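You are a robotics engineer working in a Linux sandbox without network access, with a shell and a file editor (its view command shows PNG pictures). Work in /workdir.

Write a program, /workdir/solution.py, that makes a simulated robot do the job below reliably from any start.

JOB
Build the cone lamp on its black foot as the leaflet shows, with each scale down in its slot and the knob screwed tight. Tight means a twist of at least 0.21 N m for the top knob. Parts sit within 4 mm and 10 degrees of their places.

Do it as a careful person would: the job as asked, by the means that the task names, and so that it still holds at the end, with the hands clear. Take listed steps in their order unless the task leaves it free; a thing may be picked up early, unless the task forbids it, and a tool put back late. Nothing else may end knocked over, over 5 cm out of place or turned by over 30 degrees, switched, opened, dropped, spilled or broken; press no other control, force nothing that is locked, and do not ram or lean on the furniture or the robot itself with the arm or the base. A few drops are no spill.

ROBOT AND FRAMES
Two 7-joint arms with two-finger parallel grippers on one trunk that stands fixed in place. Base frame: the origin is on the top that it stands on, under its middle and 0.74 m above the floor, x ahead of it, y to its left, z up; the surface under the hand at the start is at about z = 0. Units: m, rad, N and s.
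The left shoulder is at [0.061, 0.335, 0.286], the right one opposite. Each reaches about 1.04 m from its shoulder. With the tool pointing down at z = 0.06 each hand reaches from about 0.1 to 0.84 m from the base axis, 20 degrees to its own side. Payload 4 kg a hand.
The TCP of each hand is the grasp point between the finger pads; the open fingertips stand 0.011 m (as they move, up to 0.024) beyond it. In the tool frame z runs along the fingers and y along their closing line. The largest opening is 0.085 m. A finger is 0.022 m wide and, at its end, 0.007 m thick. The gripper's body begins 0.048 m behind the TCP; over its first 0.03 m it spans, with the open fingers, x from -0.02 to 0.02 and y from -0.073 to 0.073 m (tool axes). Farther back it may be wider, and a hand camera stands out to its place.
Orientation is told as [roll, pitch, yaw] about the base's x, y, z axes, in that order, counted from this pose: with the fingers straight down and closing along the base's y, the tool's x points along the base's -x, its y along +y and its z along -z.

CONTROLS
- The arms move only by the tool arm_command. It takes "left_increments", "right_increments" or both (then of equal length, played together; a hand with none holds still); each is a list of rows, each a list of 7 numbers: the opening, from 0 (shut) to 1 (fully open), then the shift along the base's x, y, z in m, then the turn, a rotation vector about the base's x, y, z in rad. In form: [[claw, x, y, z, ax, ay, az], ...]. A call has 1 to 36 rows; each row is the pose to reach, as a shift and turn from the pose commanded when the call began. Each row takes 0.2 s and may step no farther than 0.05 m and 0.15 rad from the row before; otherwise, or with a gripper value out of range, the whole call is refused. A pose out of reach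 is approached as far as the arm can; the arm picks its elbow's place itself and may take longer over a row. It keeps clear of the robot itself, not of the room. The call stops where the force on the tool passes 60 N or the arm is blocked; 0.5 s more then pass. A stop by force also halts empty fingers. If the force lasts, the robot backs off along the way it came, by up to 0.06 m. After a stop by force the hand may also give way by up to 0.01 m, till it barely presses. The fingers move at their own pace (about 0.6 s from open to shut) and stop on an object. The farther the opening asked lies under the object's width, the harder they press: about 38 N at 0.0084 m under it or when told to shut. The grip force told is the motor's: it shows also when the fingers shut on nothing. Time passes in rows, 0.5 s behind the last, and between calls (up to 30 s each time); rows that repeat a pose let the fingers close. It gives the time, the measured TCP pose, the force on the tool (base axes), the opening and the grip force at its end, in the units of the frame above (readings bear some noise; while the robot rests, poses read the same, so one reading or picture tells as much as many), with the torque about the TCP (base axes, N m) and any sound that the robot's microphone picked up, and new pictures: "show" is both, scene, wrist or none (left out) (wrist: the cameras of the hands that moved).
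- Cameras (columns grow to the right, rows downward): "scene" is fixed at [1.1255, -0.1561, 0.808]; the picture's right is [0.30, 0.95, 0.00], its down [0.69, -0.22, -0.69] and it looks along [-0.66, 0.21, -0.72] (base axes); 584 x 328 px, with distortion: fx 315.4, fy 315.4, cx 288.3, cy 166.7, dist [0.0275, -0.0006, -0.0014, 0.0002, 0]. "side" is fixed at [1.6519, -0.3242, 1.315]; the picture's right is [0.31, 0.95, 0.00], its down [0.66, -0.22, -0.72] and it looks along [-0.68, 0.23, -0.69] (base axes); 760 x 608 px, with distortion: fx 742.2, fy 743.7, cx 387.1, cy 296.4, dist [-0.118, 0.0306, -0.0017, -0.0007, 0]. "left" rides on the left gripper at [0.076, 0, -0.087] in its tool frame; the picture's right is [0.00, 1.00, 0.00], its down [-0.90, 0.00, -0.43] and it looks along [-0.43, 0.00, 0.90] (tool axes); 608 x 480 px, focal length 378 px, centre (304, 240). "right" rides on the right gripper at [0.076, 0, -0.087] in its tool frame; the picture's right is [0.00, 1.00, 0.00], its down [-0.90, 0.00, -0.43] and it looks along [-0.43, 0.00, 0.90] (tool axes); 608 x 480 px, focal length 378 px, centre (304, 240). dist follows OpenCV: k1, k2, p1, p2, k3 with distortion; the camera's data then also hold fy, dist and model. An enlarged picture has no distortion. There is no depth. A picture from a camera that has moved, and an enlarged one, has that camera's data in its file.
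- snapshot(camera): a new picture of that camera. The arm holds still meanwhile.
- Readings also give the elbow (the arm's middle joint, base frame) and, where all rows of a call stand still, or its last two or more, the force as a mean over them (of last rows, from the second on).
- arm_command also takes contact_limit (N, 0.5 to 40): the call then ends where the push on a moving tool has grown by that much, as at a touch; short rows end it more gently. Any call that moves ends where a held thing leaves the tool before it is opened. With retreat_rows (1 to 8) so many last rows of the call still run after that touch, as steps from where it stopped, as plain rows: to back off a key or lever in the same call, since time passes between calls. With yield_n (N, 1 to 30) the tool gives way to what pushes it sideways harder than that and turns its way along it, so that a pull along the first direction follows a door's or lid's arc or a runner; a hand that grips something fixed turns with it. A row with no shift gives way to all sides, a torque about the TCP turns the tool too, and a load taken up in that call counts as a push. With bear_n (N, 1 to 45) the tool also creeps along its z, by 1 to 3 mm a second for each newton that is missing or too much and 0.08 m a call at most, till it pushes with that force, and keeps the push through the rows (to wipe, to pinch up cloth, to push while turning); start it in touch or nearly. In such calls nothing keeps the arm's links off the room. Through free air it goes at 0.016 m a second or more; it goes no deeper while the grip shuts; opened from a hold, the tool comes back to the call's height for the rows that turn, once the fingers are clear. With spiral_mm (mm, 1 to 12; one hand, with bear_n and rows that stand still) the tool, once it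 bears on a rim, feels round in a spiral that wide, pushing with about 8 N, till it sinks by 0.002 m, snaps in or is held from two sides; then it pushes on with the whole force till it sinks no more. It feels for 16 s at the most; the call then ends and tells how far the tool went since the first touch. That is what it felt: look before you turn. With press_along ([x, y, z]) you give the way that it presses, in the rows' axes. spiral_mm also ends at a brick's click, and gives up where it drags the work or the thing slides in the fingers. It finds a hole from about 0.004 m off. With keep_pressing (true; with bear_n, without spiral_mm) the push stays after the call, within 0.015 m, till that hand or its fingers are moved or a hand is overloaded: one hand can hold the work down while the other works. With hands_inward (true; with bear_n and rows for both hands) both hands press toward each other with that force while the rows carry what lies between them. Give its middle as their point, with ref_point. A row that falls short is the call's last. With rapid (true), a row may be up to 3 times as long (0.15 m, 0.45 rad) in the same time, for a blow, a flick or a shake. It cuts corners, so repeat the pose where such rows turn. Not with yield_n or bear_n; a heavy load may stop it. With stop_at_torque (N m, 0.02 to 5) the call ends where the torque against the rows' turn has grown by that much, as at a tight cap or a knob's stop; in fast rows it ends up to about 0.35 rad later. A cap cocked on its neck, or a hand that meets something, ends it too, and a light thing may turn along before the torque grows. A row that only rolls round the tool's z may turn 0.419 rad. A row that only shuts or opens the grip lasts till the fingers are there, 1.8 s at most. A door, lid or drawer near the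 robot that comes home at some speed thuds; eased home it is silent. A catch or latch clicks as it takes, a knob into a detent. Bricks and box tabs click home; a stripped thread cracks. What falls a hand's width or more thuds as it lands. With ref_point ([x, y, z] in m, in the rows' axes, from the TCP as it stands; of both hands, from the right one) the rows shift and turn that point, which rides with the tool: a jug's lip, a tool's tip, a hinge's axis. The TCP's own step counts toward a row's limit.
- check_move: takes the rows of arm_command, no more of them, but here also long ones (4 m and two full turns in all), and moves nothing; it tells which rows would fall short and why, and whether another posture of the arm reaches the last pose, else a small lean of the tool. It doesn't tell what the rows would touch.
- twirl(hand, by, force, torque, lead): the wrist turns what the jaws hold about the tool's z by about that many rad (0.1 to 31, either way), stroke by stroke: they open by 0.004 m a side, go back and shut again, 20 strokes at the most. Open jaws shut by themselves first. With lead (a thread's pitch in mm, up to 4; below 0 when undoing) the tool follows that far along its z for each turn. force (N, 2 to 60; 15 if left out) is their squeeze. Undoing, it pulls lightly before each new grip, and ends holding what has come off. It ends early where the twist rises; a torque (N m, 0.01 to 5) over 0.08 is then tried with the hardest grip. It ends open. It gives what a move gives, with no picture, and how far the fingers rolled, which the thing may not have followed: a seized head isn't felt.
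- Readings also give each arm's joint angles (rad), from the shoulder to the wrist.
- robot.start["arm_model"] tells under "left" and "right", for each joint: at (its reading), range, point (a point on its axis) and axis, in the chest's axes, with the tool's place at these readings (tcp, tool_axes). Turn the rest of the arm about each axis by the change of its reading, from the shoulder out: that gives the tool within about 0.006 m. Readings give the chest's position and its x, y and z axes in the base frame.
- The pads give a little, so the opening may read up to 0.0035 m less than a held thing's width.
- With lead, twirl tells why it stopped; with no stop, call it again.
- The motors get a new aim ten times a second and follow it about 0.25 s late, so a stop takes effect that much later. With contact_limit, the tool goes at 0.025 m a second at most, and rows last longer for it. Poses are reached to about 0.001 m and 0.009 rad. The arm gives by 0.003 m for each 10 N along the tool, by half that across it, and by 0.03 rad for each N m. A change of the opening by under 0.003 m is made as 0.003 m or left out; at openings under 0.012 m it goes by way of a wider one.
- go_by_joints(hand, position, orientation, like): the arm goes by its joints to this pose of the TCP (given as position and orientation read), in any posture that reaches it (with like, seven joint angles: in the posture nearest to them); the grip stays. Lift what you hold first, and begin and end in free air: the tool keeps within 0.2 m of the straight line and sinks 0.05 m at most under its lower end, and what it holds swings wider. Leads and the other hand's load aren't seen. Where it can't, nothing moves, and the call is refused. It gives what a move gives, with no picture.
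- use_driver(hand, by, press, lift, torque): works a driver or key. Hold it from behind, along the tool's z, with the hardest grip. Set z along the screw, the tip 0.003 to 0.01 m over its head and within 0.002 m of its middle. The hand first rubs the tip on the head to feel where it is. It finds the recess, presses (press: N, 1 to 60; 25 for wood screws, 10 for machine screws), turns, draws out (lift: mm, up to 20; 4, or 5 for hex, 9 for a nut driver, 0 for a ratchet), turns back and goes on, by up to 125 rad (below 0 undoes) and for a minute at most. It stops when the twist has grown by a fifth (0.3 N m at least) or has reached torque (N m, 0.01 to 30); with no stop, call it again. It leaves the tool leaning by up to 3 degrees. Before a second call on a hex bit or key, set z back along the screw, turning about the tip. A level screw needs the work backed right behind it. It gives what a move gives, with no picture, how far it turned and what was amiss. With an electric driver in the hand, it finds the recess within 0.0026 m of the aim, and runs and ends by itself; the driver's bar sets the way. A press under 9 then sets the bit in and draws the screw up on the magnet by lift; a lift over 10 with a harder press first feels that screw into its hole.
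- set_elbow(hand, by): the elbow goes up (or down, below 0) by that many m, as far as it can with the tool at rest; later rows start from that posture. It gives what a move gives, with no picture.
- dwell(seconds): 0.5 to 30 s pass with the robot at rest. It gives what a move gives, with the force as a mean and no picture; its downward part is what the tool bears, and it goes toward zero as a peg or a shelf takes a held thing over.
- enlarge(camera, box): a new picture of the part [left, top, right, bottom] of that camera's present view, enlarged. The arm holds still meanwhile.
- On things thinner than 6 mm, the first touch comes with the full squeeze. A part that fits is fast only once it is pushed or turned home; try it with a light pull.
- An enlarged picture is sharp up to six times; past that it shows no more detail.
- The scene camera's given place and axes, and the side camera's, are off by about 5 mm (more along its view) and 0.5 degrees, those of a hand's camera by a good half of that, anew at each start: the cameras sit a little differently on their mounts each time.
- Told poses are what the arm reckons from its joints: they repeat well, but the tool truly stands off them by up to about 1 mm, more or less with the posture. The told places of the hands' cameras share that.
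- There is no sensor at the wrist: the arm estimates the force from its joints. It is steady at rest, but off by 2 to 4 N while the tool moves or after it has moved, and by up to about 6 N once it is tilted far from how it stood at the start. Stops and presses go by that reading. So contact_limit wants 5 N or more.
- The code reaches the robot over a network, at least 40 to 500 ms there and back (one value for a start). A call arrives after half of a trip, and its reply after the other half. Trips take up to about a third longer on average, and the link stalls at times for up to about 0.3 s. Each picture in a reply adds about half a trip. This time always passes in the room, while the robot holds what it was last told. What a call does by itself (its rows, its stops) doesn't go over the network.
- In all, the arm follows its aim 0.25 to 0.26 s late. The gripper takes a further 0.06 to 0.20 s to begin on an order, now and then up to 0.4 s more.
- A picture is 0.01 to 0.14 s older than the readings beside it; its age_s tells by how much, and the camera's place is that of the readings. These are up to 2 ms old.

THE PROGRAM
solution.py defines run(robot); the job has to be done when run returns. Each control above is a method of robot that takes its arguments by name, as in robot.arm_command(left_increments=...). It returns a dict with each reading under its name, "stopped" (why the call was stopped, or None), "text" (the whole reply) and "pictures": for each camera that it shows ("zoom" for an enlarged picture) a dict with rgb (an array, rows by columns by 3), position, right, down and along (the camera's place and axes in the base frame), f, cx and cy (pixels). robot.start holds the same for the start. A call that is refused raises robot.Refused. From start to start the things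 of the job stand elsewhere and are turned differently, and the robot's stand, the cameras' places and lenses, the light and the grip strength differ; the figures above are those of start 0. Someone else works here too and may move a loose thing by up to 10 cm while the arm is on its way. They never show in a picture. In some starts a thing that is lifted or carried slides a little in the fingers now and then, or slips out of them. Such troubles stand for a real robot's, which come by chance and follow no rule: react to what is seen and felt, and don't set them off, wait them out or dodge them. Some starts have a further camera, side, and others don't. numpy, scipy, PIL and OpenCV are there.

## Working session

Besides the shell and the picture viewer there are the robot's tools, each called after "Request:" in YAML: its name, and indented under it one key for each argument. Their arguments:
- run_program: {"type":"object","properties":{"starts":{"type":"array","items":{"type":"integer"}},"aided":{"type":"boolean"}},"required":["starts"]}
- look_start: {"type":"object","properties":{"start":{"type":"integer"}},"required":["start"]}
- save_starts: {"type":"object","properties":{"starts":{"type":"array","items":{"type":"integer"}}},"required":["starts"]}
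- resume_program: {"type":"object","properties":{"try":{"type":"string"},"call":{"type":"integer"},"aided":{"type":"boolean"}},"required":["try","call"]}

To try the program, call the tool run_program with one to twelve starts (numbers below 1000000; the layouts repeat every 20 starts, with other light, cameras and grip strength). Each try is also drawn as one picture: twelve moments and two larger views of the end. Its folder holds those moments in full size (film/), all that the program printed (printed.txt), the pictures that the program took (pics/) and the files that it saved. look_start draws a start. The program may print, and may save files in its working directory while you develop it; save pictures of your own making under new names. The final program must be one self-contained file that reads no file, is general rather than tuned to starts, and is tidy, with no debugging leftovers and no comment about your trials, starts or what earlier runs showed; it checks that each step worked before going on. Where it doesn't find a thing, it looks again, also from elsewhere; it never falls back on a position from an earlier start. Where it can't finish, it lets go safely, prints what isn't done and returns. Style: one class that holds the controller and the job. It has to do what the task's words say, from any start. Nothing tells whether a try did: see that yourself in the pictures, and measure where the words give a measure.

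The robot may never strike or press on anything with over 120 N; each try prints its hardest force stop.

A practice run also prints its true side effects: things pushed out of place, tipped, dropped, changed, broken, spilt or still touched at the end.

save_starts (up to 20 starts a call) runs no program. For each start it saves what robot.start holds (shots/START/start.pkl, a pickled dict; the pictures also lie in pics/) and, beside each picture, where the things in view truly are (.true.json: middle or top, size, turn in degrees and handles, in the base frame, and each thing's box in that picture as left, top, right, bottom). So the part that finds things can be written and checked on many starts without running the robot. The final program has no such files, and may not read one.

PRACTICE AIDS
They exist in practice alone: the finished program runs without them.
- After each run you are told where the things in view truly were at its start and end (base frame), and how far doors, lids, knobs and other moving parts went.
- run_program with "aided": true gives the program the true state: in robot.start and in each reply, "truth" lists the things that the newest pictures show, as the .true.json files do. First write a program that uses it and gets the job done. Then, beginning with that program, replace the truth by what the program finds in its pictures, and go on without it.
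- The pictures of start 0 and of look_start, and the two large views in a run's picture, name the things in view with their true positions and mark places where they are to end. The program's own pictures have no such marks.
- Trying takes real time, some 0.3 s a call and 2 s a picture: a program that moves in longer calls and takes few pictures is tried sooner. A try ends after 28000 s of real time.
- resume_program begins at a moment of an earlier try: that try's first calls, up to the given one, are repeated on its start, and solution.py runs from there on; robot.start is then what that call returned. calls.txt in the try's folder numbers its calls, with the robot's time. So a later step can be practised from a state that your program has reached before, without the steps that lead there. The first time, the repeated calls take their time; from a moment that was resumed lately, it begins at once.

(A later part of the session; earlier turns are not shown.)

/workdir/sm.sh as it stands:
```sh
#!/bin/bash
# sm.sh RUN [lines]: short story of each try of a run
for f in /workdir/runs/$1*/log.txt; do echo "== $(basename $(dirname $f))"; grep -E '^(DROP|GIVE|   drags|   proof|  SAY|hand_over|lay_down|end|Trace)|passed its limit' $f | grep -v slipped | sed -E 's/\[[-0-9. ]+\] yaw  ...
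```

Request:
run_program:
  starts: [121,123,125,128,130,135,136,139]

```text
start 121: the program ran to its end; ended at 2021 s after 1056 calls; force stops 0; side effects: none; picture: runs/050_start121/film.png
truly, at the start (base frame, m): light sleeve middle [0.688, 0.098, 0.016], turned -45.0 degrees; large lamp ring middle [0.651, -0.064, 0.029], turned 135.0 degrees; large veneer scale middle [0.743, -0.135, 0.069], turned 135.0 degrees; large veneer scale middle [0.673, -0.206, 0.069], turned 135.0 degrees; large veneer scale middle [0.602, -0.277, 0.069], turned 135.0 degrees; large veneer scale middle [0.791, -0.183, 0.069], turned -45.0 degrees; large veneer scale middle [0.72, -0.253, 0.069], turned -45.0 degrees; large veneer scale middle [0.65, -0.324, 0.069], turned -45.0 degrees; medium lamp ring middle [0.53, -0.202, 0.027], turned -100.0 degrees; medium veneer scale middle [0.28, 0.328, 0.078], turned 135.0 degrees; medium veneer scale middle [0.209, 0.258, 0.078], turned 135.0 degrees; medium veneer scale middle [0.138, 0.187, 0.078], turned 135.0 degrees; medium veneer scale middle [0.335, 0.273, 0.078], turned -45.0 degrees; medium veneer scale middle [0.265, 0.202, 0.078], turned -45.0 degrees; medium veneer scale middle [0.194, 0.131, 0.078], turned -45.0 degrees; small lamp ring middle [0.588, 0.096, 0.014], turned 151.0 degrees
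truly, at the end (base frame, m): light sleeve middle [0.439, -0.027, 0.071], turned -44.0 degrees; large lamp ring middle [0.439, -0.028, 0.134], turned 75.0 degrees; large veneer scale middle [0.377, -0.045, 0.092], turned -164.0 degrees; large veneer scale middle [0.5, -0.012, 0.092], turned 15.0 degrees; large veneer scale middle [0.456, 0.033, 0.092], turned 74.0 degrees; large veneer scale middle [0.394, 0.017, 0.092], turned 135.0 degrees; large veneer scale middle [0.484, -0.073, 0.092], turned -45.0 degrees; large veneer scale middle [0.422, -0.09, 0.092], turned -106.0 degrees; medium lamp ring middle [0.439, -0.028, 0.171], turned -166.0 degrees; medium veneer scale middle [0.496, -0.044, 0.141], turned -16.0 degrees; medium veneer scale middle [0.453, -0.085, 0.141], turned -76.0 degrees; medium veneer scale middle [0.396, -0.069, 0.141], turned -136.0 degrees; medium veneer scale middle [0.382, -0.011, 0.141], turned 164.0 degrees; medium veneer scale middle [0.424, 0.029, 0.141], turned 104.0 degrees; medium veneer scale middle [0.481, 0.013, 0.141], turned 45.0 degrees; small lamp ring middle [0.439, -0.028, 0.194], turned 134.0 degrees

start 123: the program ran to its end; ended at 4167 s after 1861 calls; force stops 0; side effects: none; picture: runs/050_start123/film.png
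truly, at the start (base frame, m): light sleeve middle [0.536, 0.074, 0.052], turned -169.0 degrees; large lamp ring middle [0.651, -0.064, 0.029], turned 135.0 degrees; large veneer scale middle [0.743, -0.135, 0.069], turned 135.0 degrees; large veneer scale middle [0.673, -0.206, 0.069], turned 135.0 degrees; large veneer scale middle [0.602, -0.277, 0.069], turned 135.0 degrees; large veneer scale middle [0.791, -0.183, 0.069], turned -45.0 degrees; large veneer scale middle [0.72, -0.253, 0.069], turned -45.0 degrees; large veneer scale middle [0.65, -0.324, 0.069], turned -45.0 degrees; medium lamp ring middle [0.509, -0.182, 0.027], turned 145.0 degrees; medium veneer scale middle [0.28, 0.328, 0.078], turned 135.0 degrees; medium veneer scale middle [0.209, 0.258, 0.078], turned 135.0 degrees; medium veneer scale middle [0.138, 0.187, 0.078], turned 135.0 degrees; medium veneer scale middle [0.335, 0.273, 0.078], turned -45.0 degrees; medium veneer scale middle [0.265, 0.202, 0.078], turned -45.0 degrees; medium veneer scale middle [0.194, 0.131, 0.078], turned -45.0 degrees; small lamp ring middle [0.621, 0.106, 0.011], turned -155.0 degrees
truly, at the end (base frame, m): light sleeve middle [0.439, -0.029, 0.072], turned -174.0 degrees; large lamp ring middle [0.439, -0.028, 0.134], turned -165.0 degrees; large veneer scale middle [0.377, -0.045, 0.092], turned -165.0 degrees; large veneer scale middle [0.484, -0.074, 0.092], turned -45.0 degrees; large veneer scale middle [0.422, -0.09, 0.092], turned -105.0 degrees; large veneer scale middle [0.394, 0.017, 0.092], turned 135.0 degrees; large veneer scale middle [0.501, -0.012, 0.092], turned 15.0 degrees; large veneer scale middle [0.455, 0.033, 0.092], turned 75.0 degrees; medium lamp ring middle [0.438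, -0.029, 0.172], turned 74.0 degrees; medium veneer scale middle [0.453, -0.086, 0.141], turned -76.0 degrees; medium veneer scale middle [0.396, -0.07, 0.141], turned -136.0 degrees; medium veneer scale middle [0.481, 0.013, 0.141], turned 44.0 degrees; medium veneer scale middle [0.382, -0.012, 0.141], turned 164.0 degrees; medium veneer scale middle [0.424, 0.029, 0.141], turned 104.0 degrees; medium veneer scale middle [0.496, -0.045, 0.141], turned -15.0 degrees; small lamp ring middle [0.439, -0.028, 0.194], turned 134.0 degrees

start 125: the program ran to its end; ended at 769 s after 398 calls; force stops 0; side effects: none; picture: runs/050_start125/film.png
truly, at the start (base frame, m): light sleeve middle [0.704, 0.086, 0.017], turned -47.0 degrees; large lamp ring middle [0.618, -0.028, 0.029], turned 42.0 degrees; large veneer scale middle [0.743, -0.135, 0.069], turned 135.0 degrees; large veneer scale middle [0.673, -0.206, 0.069], turned 135.0 degrees; large veneer scale middle [0.602, -0.277, 0.069], turned 135.0 degrees; large veneer scale middle [0.791, -0.183, 0.069], turned -45.0 degrees; large veneer scale middle [0.72, -0.253, 0.069], turned -45.0 degrees; large veneer scale middle [0.65, -0.324, 0.069], turned -45.0 degrees; medium lamp ring middle [0.522, -0.204, 0.027], turned 171.0 degrees; medium veneer scale middle [0.28, 0.328, 0.078], turned 135.0 degrees; medium veneer scale middle [0.209, 0.258, 0.078], turned 135.0 degrees; medium veneer scale middle [0.138, 0.187, 0.078], turned 135.0 degrees; medium veneer scale middle [0.335, 0.273, 0.078], turned -45.0 degrees; medium veneer scale middle [0.265, 0.202, 0.078], turned -45.0 degrees; medium veneer scale middle [0.194, 0.131, 0.078], turned -45.0 degrees; small lamp ring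 middle [0.489, 0.079, 0.014], turned -110.0 degrees
truly, at the end (base frame, m): light sleeve middle [0.704, 0.086, 0.017], turned -47.0 degrees; large lamp ring middle [0.618, -0.028, 0.029], turned 42.0 degrees; large veneer scale middle [0.743, -0.135, 0.069], turned 135.0 degrees; large veneer scale middle [0.673, -0.206, 0.069], turned 135.0 degrees; large veneer scale middle [0.602, -0.277, 0.069], turned 135.0 degrees; large veneer scale middle [0.791, -0.183, 0.069], turned -45.0 degrees; large veneer scale middle [0.72, -0.253, 0.069], turned -45.0 degrees; large veneer scale middle [0.65, -0.324, 0.069], turned -45.0 degrees; medium lamp ring middle [0.522, -0.204, 0.027], turned 171.0 degrees; medium veneer scale middle [0.28, 0.328, 0.078], turned 135.0 degrees; medium veneer scale middle [0.209, 0.258, 0.078], turned 135.0 degrees; medium veneer scale middle [0.138, 0.187, 0.078], turned 135.0 degrees; medium veneer scale middle [0.335, 0.273, 0.078], turned -45.0 degrees; medium veneer scale middle [0.265, 0.202, 0.078], turned -45.0 degrees; medium veneer scale middle [0.194, 0.131, 0.078], turned -45.0 degrees; small lamp ring middle [0.489, 0.079, 0.014], turned -110.0 degrees

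start 128: the program ran to its end; ended at 3287 s after 1753 calls; force stops 0; side effects: none; picture: runs/050_start128/film.png
truly, at the start (base frame, m): light sleeve middle [0.507, 0.039, 0.052], turned -45.0 degrees; large lamp ring middle [0.651, -0.064, 0.029], turned 135.0 degrees; large veneer scale middle [0.743, -0.135, 0.069], turned 135.0 degrees; large veneer scale middle [0.673, -0.206, 0.069], turned 135.0 degrees; large veneer scale middle [0.602, -0.277, 0.069], turned 135.0 degrees; large veneer scale middle [0.791, -0.183, 0.069], turned -45.0 degrees; large veneer scale middle [0.72, -0.253, 0.069], turned -45.0 degrees; large veneer scale middle [0.65, -0.324, 0.069], turned -45.0 degrees; medium lamp ring middle [0.511, -0.213, 0.027], turned -160.0 degrees; medium veneer scale middle [0.28, 0.328, 0.078], turned 135.0 degrees; medium veneer scale middle [0.209, 0.258, 0.078], turned 135.0 degrees; medium veneer scale middle [0.138, 0.187, 0.078], turned 135.0 degrees; medium veneer scale middle [0.335, 0.273, 0.078], turned -45.0 degrees; medium veneer scale middle [0.265, 0.202, 0.078], turned -45.0 degrees; medium veneer scale middle [0.194, 0.131, 0.078], turned -45.0 degrees; small lamp ring middle [0.627, 0.1, 0.011], turned 98.0 degrees
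truly, at the end (base frame, m): light sleeve middle [0.439, -0.029, 0.072], turned -44.0 degrees; large lamp ring middle [0.438, -0.028, 0.134], turned -164.0 degrees; large veneer scale middle [0.377, -0.046, 0.092], turned -164.0 degrees; large veneer scale middle [0.485, -0.072, 0.092], turned -43.0 degrees; large veneer scale middle [0.453, 0.034, 0.092], turned 76.0 degrees; large veneer scale middle [0.392, 0.016, 0.092], turned 136.0 degrees; large veneer scale middle [0.423, -0.09, 0.092], turned -104.0 degrees; large veneer scale middle [0.499, -0.01, 0.092], turned 17.0 degrees; medium lamp ring middle [0.438, -0.028, 0.172], turned 135.0 degrees; medium veneer scale middle [0.28, 0.328, 0.078], turned 135.0 degrees; medium veneer scale middle [0.209, 0.258, 0.078], turned 135.0 degrees; medium veneer scale middle [0.138, 0.187, 0.078], turned 135.0 degrees; medium veneer scale middle [0.493, -0.043, 0.142], turned -15.0 degrees; medium veneer scale middle [0.265, 0.202, 0.078], turned -45.0 degrees; medium veneer scale middle [0.194, 0.131, 0.078], turned -45.0 degrees; small lamp ring middle [0.627, 0.1, 0.011], turned 98.0 degrees

start 130: the program ran to its end; ended at 1308 s after 725 calls; force stops 0; side effects: none; picture: runs/050_start130/film.png
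truly, at the start (base frame, m): light sleeve middle [0.543, 0.033, 0.052], turned 27.0 degrees; large lamp ring middle [0.651, -0.064, 0.029], turned 135.0 degrees; large veneer scale middle [0.743, -0.135, 0.069], turned 135.0 degrees; large veneer scale middle [0.673, -0.206, 0.069], turned 135.0 degrees; large veneer scale middle [0.602, -0.277, 0.069], turned 135.0 degrees; large veneer scale middle [0.791, -0.183, 0.069], turned -45.0 degrees; large veneer scale middle [0.72, -0.253, 0.069], turned -45.0 degrees; large veneer scale middle [0.65, -0.324, 0.069], turned -45.0 degrees; medium lamp ring middle [0.511, -0.172, 0.027], turned 36.0 degrees; medium veneer scale middle [0.28, 0.328, 0.078], turned 135.0 degrees; medium veneer scale middle [0.209, 0.258, 0.078], turned 135.0 degrees; medium veneer scale middle [0.138, 0.187, 0.078], turned 135.0 degrees; medium veneer scale middle [0.335, 0.273, 0.078], turned -45.0 degrees; medium veneer scale middle [0.265, 0.202, 0.078], turned -45.0 degrees; medium veneer scale middle [0.194, 0.131, 0.078], turned -45.0 degrees; small lamp ring middle [0.602, 0.124, 0.011], turned 139.0 degrees
truly, at the end (base frame, m): light sleeve middle [0.44, -0.03, 0.072], turned 28.0 degrees; large lamp ring middle [0.44, -0.03, 0.134], turned -166.0 degrees; large veneer scale middle [0.422, -0.091, 0.092], turned -107.0 degrees; large veneer scale middle [0.487, -0.087, 0.038], turned 81.0 degrees; large veneer scale middle [0.457, 0.031, 0.092], turned 75.0 degrees; large veneer scale middle [0.395, 0.016, 0.092], turned 135.0 degrees; large veneer scale middle [0.501, -0.014, 0.092], turned 15.0 degrees; large veneer scale middle [0.378, -0.046, 0.092], turned -165.0 degrees; medium lamp ring middle [0.512, -0.175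, 0.027], turned 37.0 degrees; medium veneer scale middle [0.28, 0.328, 0.078], turned 135.0 degrees; medium veneer scale middle [0.209, 0.257, 0.078], turned 135.0 degrees; medium veneer scale middle [0.138, 0.187, 0.078], turned 135.0 degrees; medium veneer scale middle [0.335, 0.273, 0.078], turned -45.0 degrees; medium veneer scale middle [0.264, 0.202, 0.078], turned -45.0 degrees; medium veneer scale middle [0.194, 0.131, 0.078], turned -45.0 degrees; small lamp ring middle [0.602, 0.124, 0.011], turned 139.0 degrees

start 135: the program ran to its end; ended at 1424 s after 685 calls; force stops 0; side effects: none; picture: runs/050_start135/film.png
truly, at the start (base frame, m): light sleeve middle [0.61, 0.09, 0.052], turned 43.0 degrees; large lamp ring middle [0.639, -0.039, 0.029], turned 16.0 degrees; large veneer scale middle [0.743, -0.135, 0.069], turned 135.0 degrees; large veneer scale middle [0.673, -0.206, 0.069], turned 135.0 degrees; large veneer scale middle [0.602, -0.277, 0.069], turned 135.0 degrees; large veneer scale middle [0.791, -0.183, 0.069], turned -45.0 degrees; large veneer scale middle [0.72, -0.253, 0.069], turned -45.0 degrees; large veneer scale middle [0.65, -0.324, 0.069], turned -45.0 degrees; medium lamp ring middle [0.509, -0.165, 0.027], turned -101.0 degrees; medium veneer scale middle [0.28, 0.328, 0.078], turned 135.0 degrees; medium veneer scale middle [0.209, 0.258, 0.078], turned 135.0 degrees; medium veneer scale middle [0.138, 0.187, 0.078], turned 135.0 degrees; medium veneer scale middle [0.335, 0.273, 0.078], turned -45.0 degrees; medium veneer scale middle [0.265, 0.202, 0.078], turned -45.0 degrees; medium veneer scale middle [0.194, 0.131, 0.078], turned -45.0 degrees; small lamp ring middle [0.387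, 0.315, 0.014], turned 11.0 degrees
truly, at the end (base frame, m): light sleeve middle [0.439, -0.029, 0.071], turned 31.0 degrees; large lamp ring middle [0.439, -0.028, 0.134], turned 74.0 degrees; large veneer scale middle [0.377, -0.044, 0.092], turned -165.0 degrees; large veneer scale middle [0.5, -0.013, 0.092], turned 14.0 degrees; large veneer scale middle [0.456, 0.033, 0.092], turned 74.0 degrees; large veneer scale middle [0.394, 0.017, 0.092], turned 135.0 degrees; large veneer scale middle [0.422, -0.09, 0.092], turned -105.0 degrees; large veneer scale middle [0.483, -0.074, 0.092], turned -47.0 degrees; medium lamp ring middle [0.439, -0.028, 0.171], turned -165.0 degrees; medium veneer scale middle [0.496, -0.043, 0.141], turned -14.0 degrees; medium veneer scale middle [0.481, 0.014, 0.141], turned 45.0 degrees; medium veneer scale middle [0.455, -0.086, 0.141], turned -75.0 degrees; medium veneer scale middle [0.382, -0.013, 0.141], turned 163.0 degrees; medium veneer scale middle [0.397, -0.07, 0.141], turned -135.0 degrees; medium veneer scale middle [0.424, 0.029, 0.141], turned 104.0 degrees; small lamp ring middle [0.439, -0.028, 0.194], turned -105.0 degrees

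start 136: the program ran to its end; ended at 2736 s after 1391 calls; force stops 0; side effects: none; picture: runs/050_start136/film.png
truly, at the start (base frame, m): light sleeve middle [0.559, -0.015, 0.052], turned 114.0 degrees; large lamp ring middle [0.716, 0.002, 0.028], turned -39.0 degrees; large veneer scale middle [0.743, -0.135, 0.069], turned 135.0 degrees; large veneer scale middle [0.673, -0.206, 0.069], turned 135.0 degrees; large veneer scale middle [0.602, -0.277, 0.069], turned 135.0 degrees; large veneer scale middle [0.791, -0.183, 0.069], turned -45.0 degrees; large veneer scale middle [0.72, -0.253, 0.069], turned -45.0 degrees; large veneer scale middle [0.65, -0.324, 0.069], turned -45.0 degrees; medium lamp ring middle [0.553, -0.187, 0.027], turned 170.0 degrees; medium veneer scale middle [0.28, 0.328, 0.078], turned 135.0 degrees; medium veneer scale middle [0.209, 0.258, 0.078], turned 135.0 degrees; medium veneer scale middle [0.138, 0.187, 0.078], turned 135.0 degrees; medium veneer scale middle [0.335, 0.273, 0.078], turned -45.0 degrees; medium veneer scale middle [0.265, 0.202, 0.078], turned -45.0 degrees; medium veneer scale middle [0.194, 0.131, 0.078], turned -45.0 degrees; small lamp ring middle [0.516, 0.177, 0.014], turned -68.0 degrees
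truly, at the end (base frame, m): light sleeve middle [0.438, -0.029, 0.072], turned 109.0 degrees; large lamp ring middle [0.439, -0.028, 0.134], turned -105.0 degrees; large veneer scale middle [0.377, -0.045, 0.092], turned -166.0 degrees; large veneer scale middle [0.422, -0.09, 0.092], turned -106.0 degrees; large veneer scale middle [0.501, -0.012, 0.092], turned 15.0 degrees; large veneer scale middle [0.394, 0.017, 0.092], turned 136.0 degrees; large veneer scale middle [0.455, 0.033, 0.092], turned 75.0 degrees; large veneer scale middle [0.484, -0.074, 0.092], turned -45.0 degrees; medium lamp ring middle [0.439, -0.028, 0.172], turned 135.0 degrees; medium veneer scale middle [0.382, -0.013, 0.141], turned 165.0 degrees; medium veneer scale middle [0.454, -0.085, 0.141], turned -76.0 degrees; medium veneer scale middle [0.397, -0.07, 0.141], turned -136.0 degrees; medium veneer scale middle [0.496, -0.044, 0.141], turned -16.0 degrees; medium veneer scale middle [0.424, 0.029, 0.141], turned 105.0 degrees; medium veneer scale middle [0.481, 0.013, 0.141], turned 45.0 degrees; small lamp ring middle [0.438, -0.028, 0.194], turned -105.0 degrees

start 139: the program ran to its end; ended at 806 s after 428 calls; force stops 0; side effects: none; picture: runs/050_start139/film.png
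truly, at the start (base frame, m): light sleeve middle [0.346, -0.073, 0.052], turned -142.0 degrees; large lamp ring middle [0.651, -0.064, 0.029], turned 135.0 degrees; large veneer scale middle [0.743, -0.135, 0.069], turned 135.0 degrees; large veneer scale middle [0.673, -0.206, 0.069], turned 135.0 degrees; large veneer scale middle [0.602, -0.277, 0.069], turned 135.0 degrees; large veneer scale middle [0.791, -0.183, 0.069], turned -45.0 degrees; large veneer scale middle [0.72, -0.253, 0.069], turned -45.0 degrees; large veneer scale middle [0.65, -0.324, 0.069], turned -45.0 degrees; medium lamp ring middle [0.487, -0.177, 0.027], turned 110.0 degrees; medium veneer scale middle [0.28, 0.328, 0.078], turned 135.0 degrees; medium veneer scale middle [0.209, 0.258, 0.078], turned 135.0 degrees; medium veneer scale middle [0.138, 0.187, 0.078], turned 135.0 degrees; medium veneer scale middle [0.335, 0.273, 0.078], turned -45.0 degrees; medium veneer scale middle [0.265, 0.202, 0.078], turned -45.0 degrees; medium veneer scale middle [0.194, 0.131, 0.078], turned -45.0 degrees; small lamp ring middle [0.553, 0.151, 0.014], turned -74.0 degrees
truly, at the end (base frame, m): light sleeve middle [0.255, -0.051, 0.016], turned -135.0 degrees; large lamp ring middle [0.651, -0.064, 0.029], turned 135.0 degrees; large veneer scale middle [0.743, -0.135, 0.069], turned 135.0 degrees; large veneer scale middle [0.673, -0.206, 0.069], turned 135.0 degrees; large veneer scale middle [0.602, -0.277, 0.069], turned 135.0 degrees; large veneer scale middle [0.791, -0.183, 0.069], turned -45.0 degrees; large veneer scale middle [0.72, -0.253, 0.069], turned -45.0 degrees; large veneer scale middle [0.65, -0.324, 0.069], turned -45.0 degrees; medium lamp ring middle [0.487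, -0.177, 0.027], turned 110.0 degrees; medium veneer scale middle [0.28, 0.328, 0.078], turned 135.0 degrees; medium veneer scale middle [0.209, 0.258, 0.078], turned 135.0 degrees; medium veneer scale middle [0.138, 0.187, 0.078], turned 135.0 degrees; medium veneer scale middle [0.335, 0.273, 0.078], turned -45.0 degrees; medium veneer scale middle [0.265, 0.202, 0.078], turned -45.0 degrees; medium veneer scale middle [0.194, 0.131, 0.078], turned -45.0 degrees; small lamp ring middle [0.553, 0.151, 0.014], turned -74.0 degrees
```

```bash
cd /workdir; ./sm.sh 050 22
```

```text
== 050_start121
 proof large ring lean 0.2 kit [[175.4 84.8 9.4]] moved 0.3 0.97
DROP large ring lean 0.1 kit [[175.6 84.2 250.2]]
 proof large ring lean 0.3 kit [[175.7 84.4 9.1]] moved 0.6 0.97
DROP large ring lean 0.3 kit [[ 49.3 -66.8 231.7]]
 proof large ring lean 52.7 kit [[ 42.8 -64.1 52.3]] moved 0.2 0.79
DROP large scale lean 0.3 kit [[-21.8 -80.3 291.4]]
 proof large scale lean 59.1 kit [[-23.6 -86.4 129.5]] moved 0.6 0.67
 AGAIN: the large scale has slid too far in the fingers.
lay_down #478 t=876 cpu=76
 proof large scale lean 70.0 kit [[159.6 119.2 15.2]] moved 0.9 0.73
hand_over large scale #548 t=1020 cpu=92
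DROP small ring lean 0.7 kit [[ -6.1 123.9 249.8]]
 proof small ring lean 0.1 kit [[ -7.2 124. 8.9]] moved 1.2 0.94
 SAY The lamp is built and the knob is tight.
end #1056 t=2021 cpu=117
== 050_start123
DROP large scale lean 0.3 kit [[341.4 14.2 125.6]]
 proof large scale lean 39.5 kit [[349.7 14.4 109.4]] moved 0.7 0.60
DROP small ring lean 0.6 kit [[-64.5 22.7 231.3]]
 proof small ring lean 0.7 kit [[-86. 40.9 10. ]] moved 3.3 0.88
 drags small ring kit [[-86. 40.9 10. ]] cost 5.4 left hooked True way [99.1 98.9 0. ] lean 35
 proof small ring lean 0.4 kit [[ 11.2 135.7 9.9]] moved 2.9 0.89
DROP knob lean 0.3 kit [[ 0.6 -39.9 232. ]]
 proof knob lean 123.9 kit [[-204.1 -62.8 17.5]] moved 2.8 0.12
 proof knob lean 124.2 kit [[-207. 43.8 20.4]] moved 6.6 0.22
 proof knob lean 116.0 kit [[-201.2 112.3 33.4]] moved 6.5 0.19
 proof knob lean 58.2 kit [[-174.4 25.9 14.4]] moved 3.7 0.27
 AGAIN: the knob was not found.
 proof knob lean 130.8 kit [[-200.5 109.6 33.8]] moved 2.4 0.17
 proof knob lean 122.9 kit [[-208.3 27.7 17.4]] moved 11.5 0.21
 proof knob lean 115.3 kit [[-201.4 106.4 32.8]] moved 3.5 0.15
 proof knob lean 59.4 kit [[-174.6 24.9 14. ]] moved 2.5 0.28
 AGAIN: the knob was not found.
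 proof knob lean 115.5 kit [[-200.9 -72.5 17.8]] moved 3.9 0.12
 proof knob lean 121.0 kit [[-203.4 -66.5 17.1]] moved 3.3 0.12
 proof knob lean 118.5 kit [[-205.5 -35.3 20.4]] moved 3.5 0.21
 proof knob lean 120.7 kit [[-199.8 -27.4 30.8]] moved 3.0 0.27
 proof knob lean 70.4 kit [[-173.5 -112.9 14.3]] moved 3.4 0.18
== 050_start125
 proof knob lean 0.4 kit [[-123.3 -34.2 8.4]] moved 2.0 0.82
 AGAIN: there is no way to bring the knob to its place.
 drags knob kit [[-123.3 -34.2 8.4]] cost 119.4 left hooked False way [0. 0. 0.] lean 0
 proof knob lean 0.4 kit [[-123.6 -34.4 8.3]] moved 8.8 0.82
 AGAIN: there is no way to bring the knob to its place.
 drags knob kit [[-123.6 -34.4 8.3]] cost 119.4 left hooked False way [0. 0. 0.] lean 0
 proof knob lean 0.4 kit [[-123.6 -34.5 8.4]] moved 9.0 0.83
 AGAIN: there is no way to bring the knob to its place.
 drags knob kit [[-123.6 -34.5 8.4]] cost 119.4 left hooked False way [0. 0. 0.] lean 0
 proof knob lean 0.4 kit [[-123.6 -34.4 8.4]] moved 8.8 0.82
 AGAIN: there is no way to bring the knob to its place.
 drags knob kit [[-123.6 -34.4 8.4]] cost 119.4 left hooked False way [0. 0. 0.] lean 0
 proof knob lean 0.4 kit [[-123.4 -34.3 8.3]] moved 8.9 0.82
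 AGAIN: there is no way to bring the knob to its place.
 drags knob kit [[-123.4 -34.3 8.3]] cost 119.4 left hooked False way [0. 0. 0.] lean 0
 proof knob lean 0.4 kit [[-123.6 -34.5 8.3]] moved 9.3 0.81
 AGAIN: there is no way to bring the knob to its place.
 drags knob kit [[-123.6 -34.5 8.3]] cost 119.4 left hooked False way [0. 0. 0.] lean 0
 proof knob lean 0.4 kit [[-123.1 -34.2 8.4]] moved 9.0 0.82
 AGAIN: there is no way to bring the knob to its place.
 drags knob kit [[-123.1 -34.2 8.4]] cost 119.4 left hooked False way [0. 0. 0.] lean 0
 proof knob lean 0.4 kit [[-123.6 -34.3 8.4]] moved 9.4 0.82
== 050_start128
DROP medium scale lean 0.2 kit [[ 30.9 -22.2 310.6]]
 proof medium scale lean 83.1 kit [[ -21.1 -190.5 22.6]] moved 5.7 0.15
 proof medium scale lean 30.7 kit [[ 51.4 -11.2 73.8]] moved 4.0 0.40
 proof medium scale lean 20.9 kit [[44.4 -2.8 77.8]] moved 6.4 0.38
 proof medium scale lean 70.2 kit [[ 70.1 -40.3 50.5]] moved 1.4 0.24
 drags medium scale kit [[50.9 -8.9 70.6]] cost 121.8 right hooked False way [0. 0. 0.] lean 25
 AGAIN: there is no way to take the fallen medium scale.
 proof medium scale lean 48.6 kit [[ 71. -40.4 47.6]] moved 1.8 0.28
 proof medium scale lean 29.5 kit [[ 50.9 -11.9 74.7]] moved 2.6 0.37
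 proof medium scale lean 64.6 kit [[ 66.6 -25.5 48.6]] moved 0.9 0.26
 proof medium scale lean 72.0 kit [[ 67.9 -30.5 38.7]] moved 2.2 0.26
 proof medium scale lean 72.2 kit [[ 68.3 -34.9 42.4]] moved 6.8 0.30
 proof medium scale lean 73.4 kit [[ 68.1 -34.4 40.8]] moved 3.5 0.28
 drags medium scale kit [[ 51.6 -10.3 72.8]] cost 121.9 right hooked False way [0. 0. 0.] lean 25
 AGAIN: there is no way to take the fallen medium scale.
 proof medium scale lean 28.9 kit [[ 50.4 -11.5 75.2]] moved 2.1 0.36
 proof medium scale lean 48.6 kit [[ 70.7 -42.7 50.4]] moved 3.6 0.26
 proof medium scale lean 39.3 kit [[ 57.3 -15.7 69.6]] moved 4.5 0.40
 proof medium scale lean 61.4 kit [[ 65.8 -26.1 49.5]] moved 3.0 0.32
 proof medium scale lean 19.2 kit [[42.4 -1.2 78.1]] moved 8.1 0.30
 proof medium scale lean 46.0 kit [[ 56.9 -15.9 55. ]] moved 4.7 0.32
 drags medium scale kit [[ 56. -12. 67.3]] cost 121.8 right hooked False way [0. 0. 0.] lean 25
== 050_start130
 AGAIN: the sleeve doesn't show on the post.
 proof sleeve lean 0.2 kit [[-3.8 -0.1 28.8]] moved 0.6 0.84
DROP large scale lean 1.3 kit [[155.5 -71.9 327.7]]
 proof large scale lean 71.2 kit [[ 92. -30.1 12.8]] moved 1.8 0.67
hand_over large scale #349 t=631 cpu=73
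 proof large scale lean 139.8 kit [[ 95. -75.8 25.1]] moved 0.6 0.64
 drags large scale kit [[ 95. -75.8 25.1]] cost 121.6 right hooked False way [0. 0. 0.] lean 25
 AGAIN: there is no way to take the fallen large scale.
 proof large scale lean 139.9 kit [[ 95. -75.8 25.1]] moved 0.6 0.64
 drags large scale kit [[ 95. -75.8 25.1]] cost 121.6 right hooked False way [0. 0. 0.] lean 25
 AGAIN: there is no way to take the fallen large scale.
 proof large scale lean 140.1 kit [[ 95.1 -76. 25.2]] moved 1.2 0.65
 drags large scale kit [[ 95.1 -76. 25.2]] cost 121.7 right hooked False way [0. 0. 0.] lean 25
 AGAIN: there is no way to take the fallen large scale.
 proof large scale lean 139.9 kit [[ 95. -75.6 25. ]] moved 1.3 0.65
 drags large scale kit [[ 95. -75.6 25. ]] cost 121.6 right hooked False way [0. 0. 0.] lean 25
 AGAIN: there is no way to take the fallen large scale.
 proof large scale lean 140.1 kit [[ 95.1 -75.7 24.9]] moved 1.6 0.64
 drags large scale kit [[ 95.1 -75.7 24.9]] cost 121.6 right hooked False way [0. 0. 0.] lean 25
 AGAIN: there is no way to take the fallen large scale.
 proof large scale lean 139.7 kit [[ 95.1 -75.8 25.1]] moved 0.4 0.65
 drags large scale kit [[ 95.1 -75.8 25.1]] cost 121.6 right hooked False way [0. 0. 0.] lean 25
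== 050_start135
DROP large ring lean 0.1 kit [[ 0.5 -40.4 202.4]]
DROP knob lean 0.2 kit [[-83.6 50.8 249.8]]
 proof knob lean 0.5 kit [[-83.6 49.8 8.4]] moved 0.8 0.82
 SAY The lamp is built and the knob is tight.
end #685 t=1424 cpu=51
== 050_start136
DROP large scale lean 2.2 kit [[ 71.3 22.6 325.7]]
 proof large scale lean 70.1 kit [[ 76.6 -32.8 15.1]] moved 0.3 0.68
 drags large scale kit [[ 76.6 -32.8 15.1]] cost 4.2 right hooked False way [ 41.4 154.6 0. ] lean 25
 proof large scale lean 70.0 kit [[80.8 81.8 14.7]] moved 0.4 0.72
hand_over large scale #295 t=534 cpu=70
DROP large scale lean 7.7 kit [[252.2 3.2 330.6]]
 proof large scale lean 69.9 kit [[291.2 -71.7 14.8]] moved 0.6 0.71
hand_over large scale #440 t=778 cpu=91
DROP large scale lean 0.1 kit [[309.1 -99.2 114.3]]
 proof large scale lean 12.1 kit [[ 308.1 -100.2 105.5]] moved 4.1 0.72
 proof medium ring lean 0.1 kit [[115.6 -40.3 9.4]] moved 0.4 0.94
DROP small ring lean 0.1 kit [[ 0.7 -39.9 231.6]]
 AGAIN: the small ring was not found.
 proof small ring lean 123.5 kit [[ 93.5 166.8 31.4]] moved 3.0 0.07
 AGAIN: the small ring was not found.
 SAY Stopping: the small ring was not found. Not done: the small ring, the small scales, the knob, tightening the knob.
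end #1391 t=2736 cpu=745
== 050_start139
DROP sleeve lean 0.3 kit [[ 11. -136.1 250.1]]
 proof sleeve lean 89.5 kit [[-155.7 -185.1 15.9]] moved 3.0 0.78
 drags sleeve kit [[-155.7 -185.1 15.9]] cost 427.4 left hooked False way [-58. -15.5 0. ] lean 25
 proof sleeve lean 90.7 kit [[ -70.8 -185.4 16.4]] moved 1.3 0.79
 AGAIN: there is no way to bring the sleeve to its place.
 drags sleeve kit [[ -70.8 -185.4 16.4]] cost 424.0 left hooked False way [-58. -15.5 0. ] lean 25
 proof sleeve lean 89.7 kit [[-156. -185.1 15.9]] moved 1.3 0.78
 AGAIN: there is no way to bring the sleeve to its place.
 drags sleeve kit [[-156. -185.1 15.9]] cost 427.9 left hooked False way [-58. -15.5 0. ] lean 25
 proof sleeve lean 89.6 kit [[-155.9 -185.3 15.6]] moved 0.7 0.78
 AGAIN: there is no way to bring the sleeve to its place.
 drags sleeve kit [[-155.9 -185.3 15.6]] cost 428.4 right hooked False way [-52. -29.9 0. ] lean 45
 proof sleeve lean 89.9 kit [[-155.9 -185.1 16.3]] moved 1.4 0.78
 AGAIN: there is no way to bring the sleeve to its place.
 drags sleeve kit [[-155.9 -185.1 16.3]] cost 427.7 left hooked False way [-58. -15.5 0. ] lean 25
 proof sleeve lean 90.6 kit [[ -71. -185.4 16.4]] moved 0.9 0.75
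 AGAIN: there is no way to bring the sleeve to its place.
 drags sleeve kit [[ -71. -185.4 16.4]] cost 424.1 left hooked False way [-58. -15.5 0. ] lean 25
 proof sleeve lean 90.6 kit [[ -70.7 -185.5 16.5]] moved 1.3 0.75
 AGAIN: there is no way to bring the sleeve to its place.
 drags sleeve kit [[ -70.7 -185.5 16.5]] cost 423.9 left hooked False way [-58. -15.5 0. ] lean 25
 proof sleeve lean 90.5 kit [[ -71. -185.3 16.8]] moved 1.1 0.76
```

```bash
cd /workdir && wc -l src/*.py && cat build.sh
```

```text
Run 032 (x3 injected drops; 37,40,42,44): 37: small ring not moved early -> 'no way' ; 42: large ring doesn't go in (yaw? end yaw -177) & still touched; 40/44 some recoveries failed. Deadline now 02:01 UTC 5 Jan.
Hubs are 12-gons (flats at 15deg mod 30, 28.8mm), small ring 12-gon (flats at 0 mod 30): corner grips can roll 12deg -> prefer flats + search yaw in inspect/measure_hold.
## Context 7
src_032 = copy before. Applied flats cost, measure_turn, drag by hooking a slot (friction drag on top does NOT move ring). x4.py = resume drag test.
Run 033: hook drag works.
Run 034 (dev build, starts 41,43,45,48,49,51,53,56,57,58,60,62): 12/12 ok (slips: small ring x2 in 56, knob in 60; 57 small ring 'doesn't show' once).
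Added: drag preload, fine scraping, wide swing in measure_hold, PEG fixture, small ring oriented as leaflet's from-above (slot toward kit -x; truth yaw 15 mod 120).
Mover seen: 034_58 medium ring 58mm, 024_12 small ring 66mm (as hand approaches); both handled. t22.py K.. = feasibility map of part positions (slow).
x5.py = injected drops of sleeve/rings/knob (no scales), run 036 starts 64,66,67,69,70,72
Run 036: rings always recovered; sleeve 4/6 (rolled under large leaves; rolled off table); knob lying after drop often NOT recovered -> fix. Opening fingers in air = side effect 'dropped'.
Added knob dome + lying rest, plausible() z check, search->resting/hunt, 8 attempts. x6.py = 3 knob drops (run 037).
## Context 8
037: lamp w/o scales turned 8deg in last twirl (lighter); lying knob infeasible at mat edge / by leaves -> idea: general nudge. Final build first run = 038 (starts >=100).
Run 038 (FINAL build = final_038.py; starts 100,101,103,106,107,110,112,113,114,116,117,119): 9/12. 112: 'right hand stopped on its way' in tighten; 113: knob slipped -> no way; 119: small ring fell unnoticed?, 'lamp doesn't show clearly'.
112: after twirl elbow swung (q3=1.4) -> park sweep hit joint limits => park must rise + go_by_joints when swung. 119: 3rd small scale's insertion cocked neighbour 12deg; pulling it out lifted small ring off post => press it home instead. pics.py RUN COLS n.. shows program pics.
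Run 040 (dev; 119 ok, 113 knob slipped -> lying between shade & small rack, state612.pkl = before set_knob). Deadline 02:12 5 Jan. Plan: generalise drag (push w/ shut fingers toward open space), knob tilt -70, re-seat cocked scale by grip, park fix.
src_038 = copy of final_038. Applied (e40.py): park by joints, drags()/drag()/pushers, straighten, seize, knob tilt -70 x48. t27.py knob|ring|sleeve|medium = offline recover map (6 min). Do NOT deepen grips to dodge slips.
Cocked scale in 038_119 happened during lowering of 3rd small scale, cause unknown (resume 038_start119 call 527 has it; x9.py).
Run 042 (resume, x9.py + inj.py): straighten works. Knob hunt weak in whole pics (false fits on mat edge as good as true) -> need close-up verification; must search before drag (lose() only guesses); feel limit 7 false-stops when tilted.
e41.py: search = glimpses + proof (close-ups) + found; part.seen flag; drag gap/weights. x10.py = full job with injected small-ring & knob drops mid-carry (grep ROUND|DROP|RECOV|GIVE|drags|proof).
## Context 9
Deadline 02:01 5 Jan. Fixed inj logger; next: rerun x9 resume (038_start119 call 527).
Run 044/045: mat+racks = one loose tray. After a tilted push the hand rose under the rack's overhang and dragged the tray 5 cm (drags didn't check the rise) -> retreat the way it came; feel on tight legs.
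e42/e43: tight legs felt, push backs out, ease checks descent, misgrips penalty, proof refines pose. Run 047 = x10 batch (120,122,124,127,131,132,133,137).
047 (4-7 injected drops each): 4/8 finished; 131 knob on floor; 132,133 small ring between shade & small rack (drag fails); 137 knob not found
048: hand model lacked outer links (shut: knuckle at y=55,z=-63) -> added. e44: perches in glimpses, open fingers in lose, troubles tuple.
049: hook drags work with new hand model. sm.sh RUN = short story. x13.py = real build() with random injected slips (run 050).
  176 src/a_geom.py
  195 src/b_models.py
  282 src/c_vision.py
   73 src/d_arm.py
  973 src/e_job.py
    5 src/z_run.py
 1704 total
#!/bin/bash
# build.sh [final | MAINFILE]
cd /workdir
if [ "$1" = final ]; then cat src/[a-z]_*.py > solution.py; else
{ cat src/[a-y]_*.py; echo; echo "STEPS=[n for n in 'survey thread insert_scale move_up set_knob tighten_knob search follow clear_round_foot set_aside drag hand_over review hunt retrieve stow lay_down'.split() if hasattr(Lamp,n)]"; echo "def MAIN(d): d.build()"; cat dev.py; [ -n "$1" ] && cat $1; } > solution.py; fi
python -c "import solution"
```

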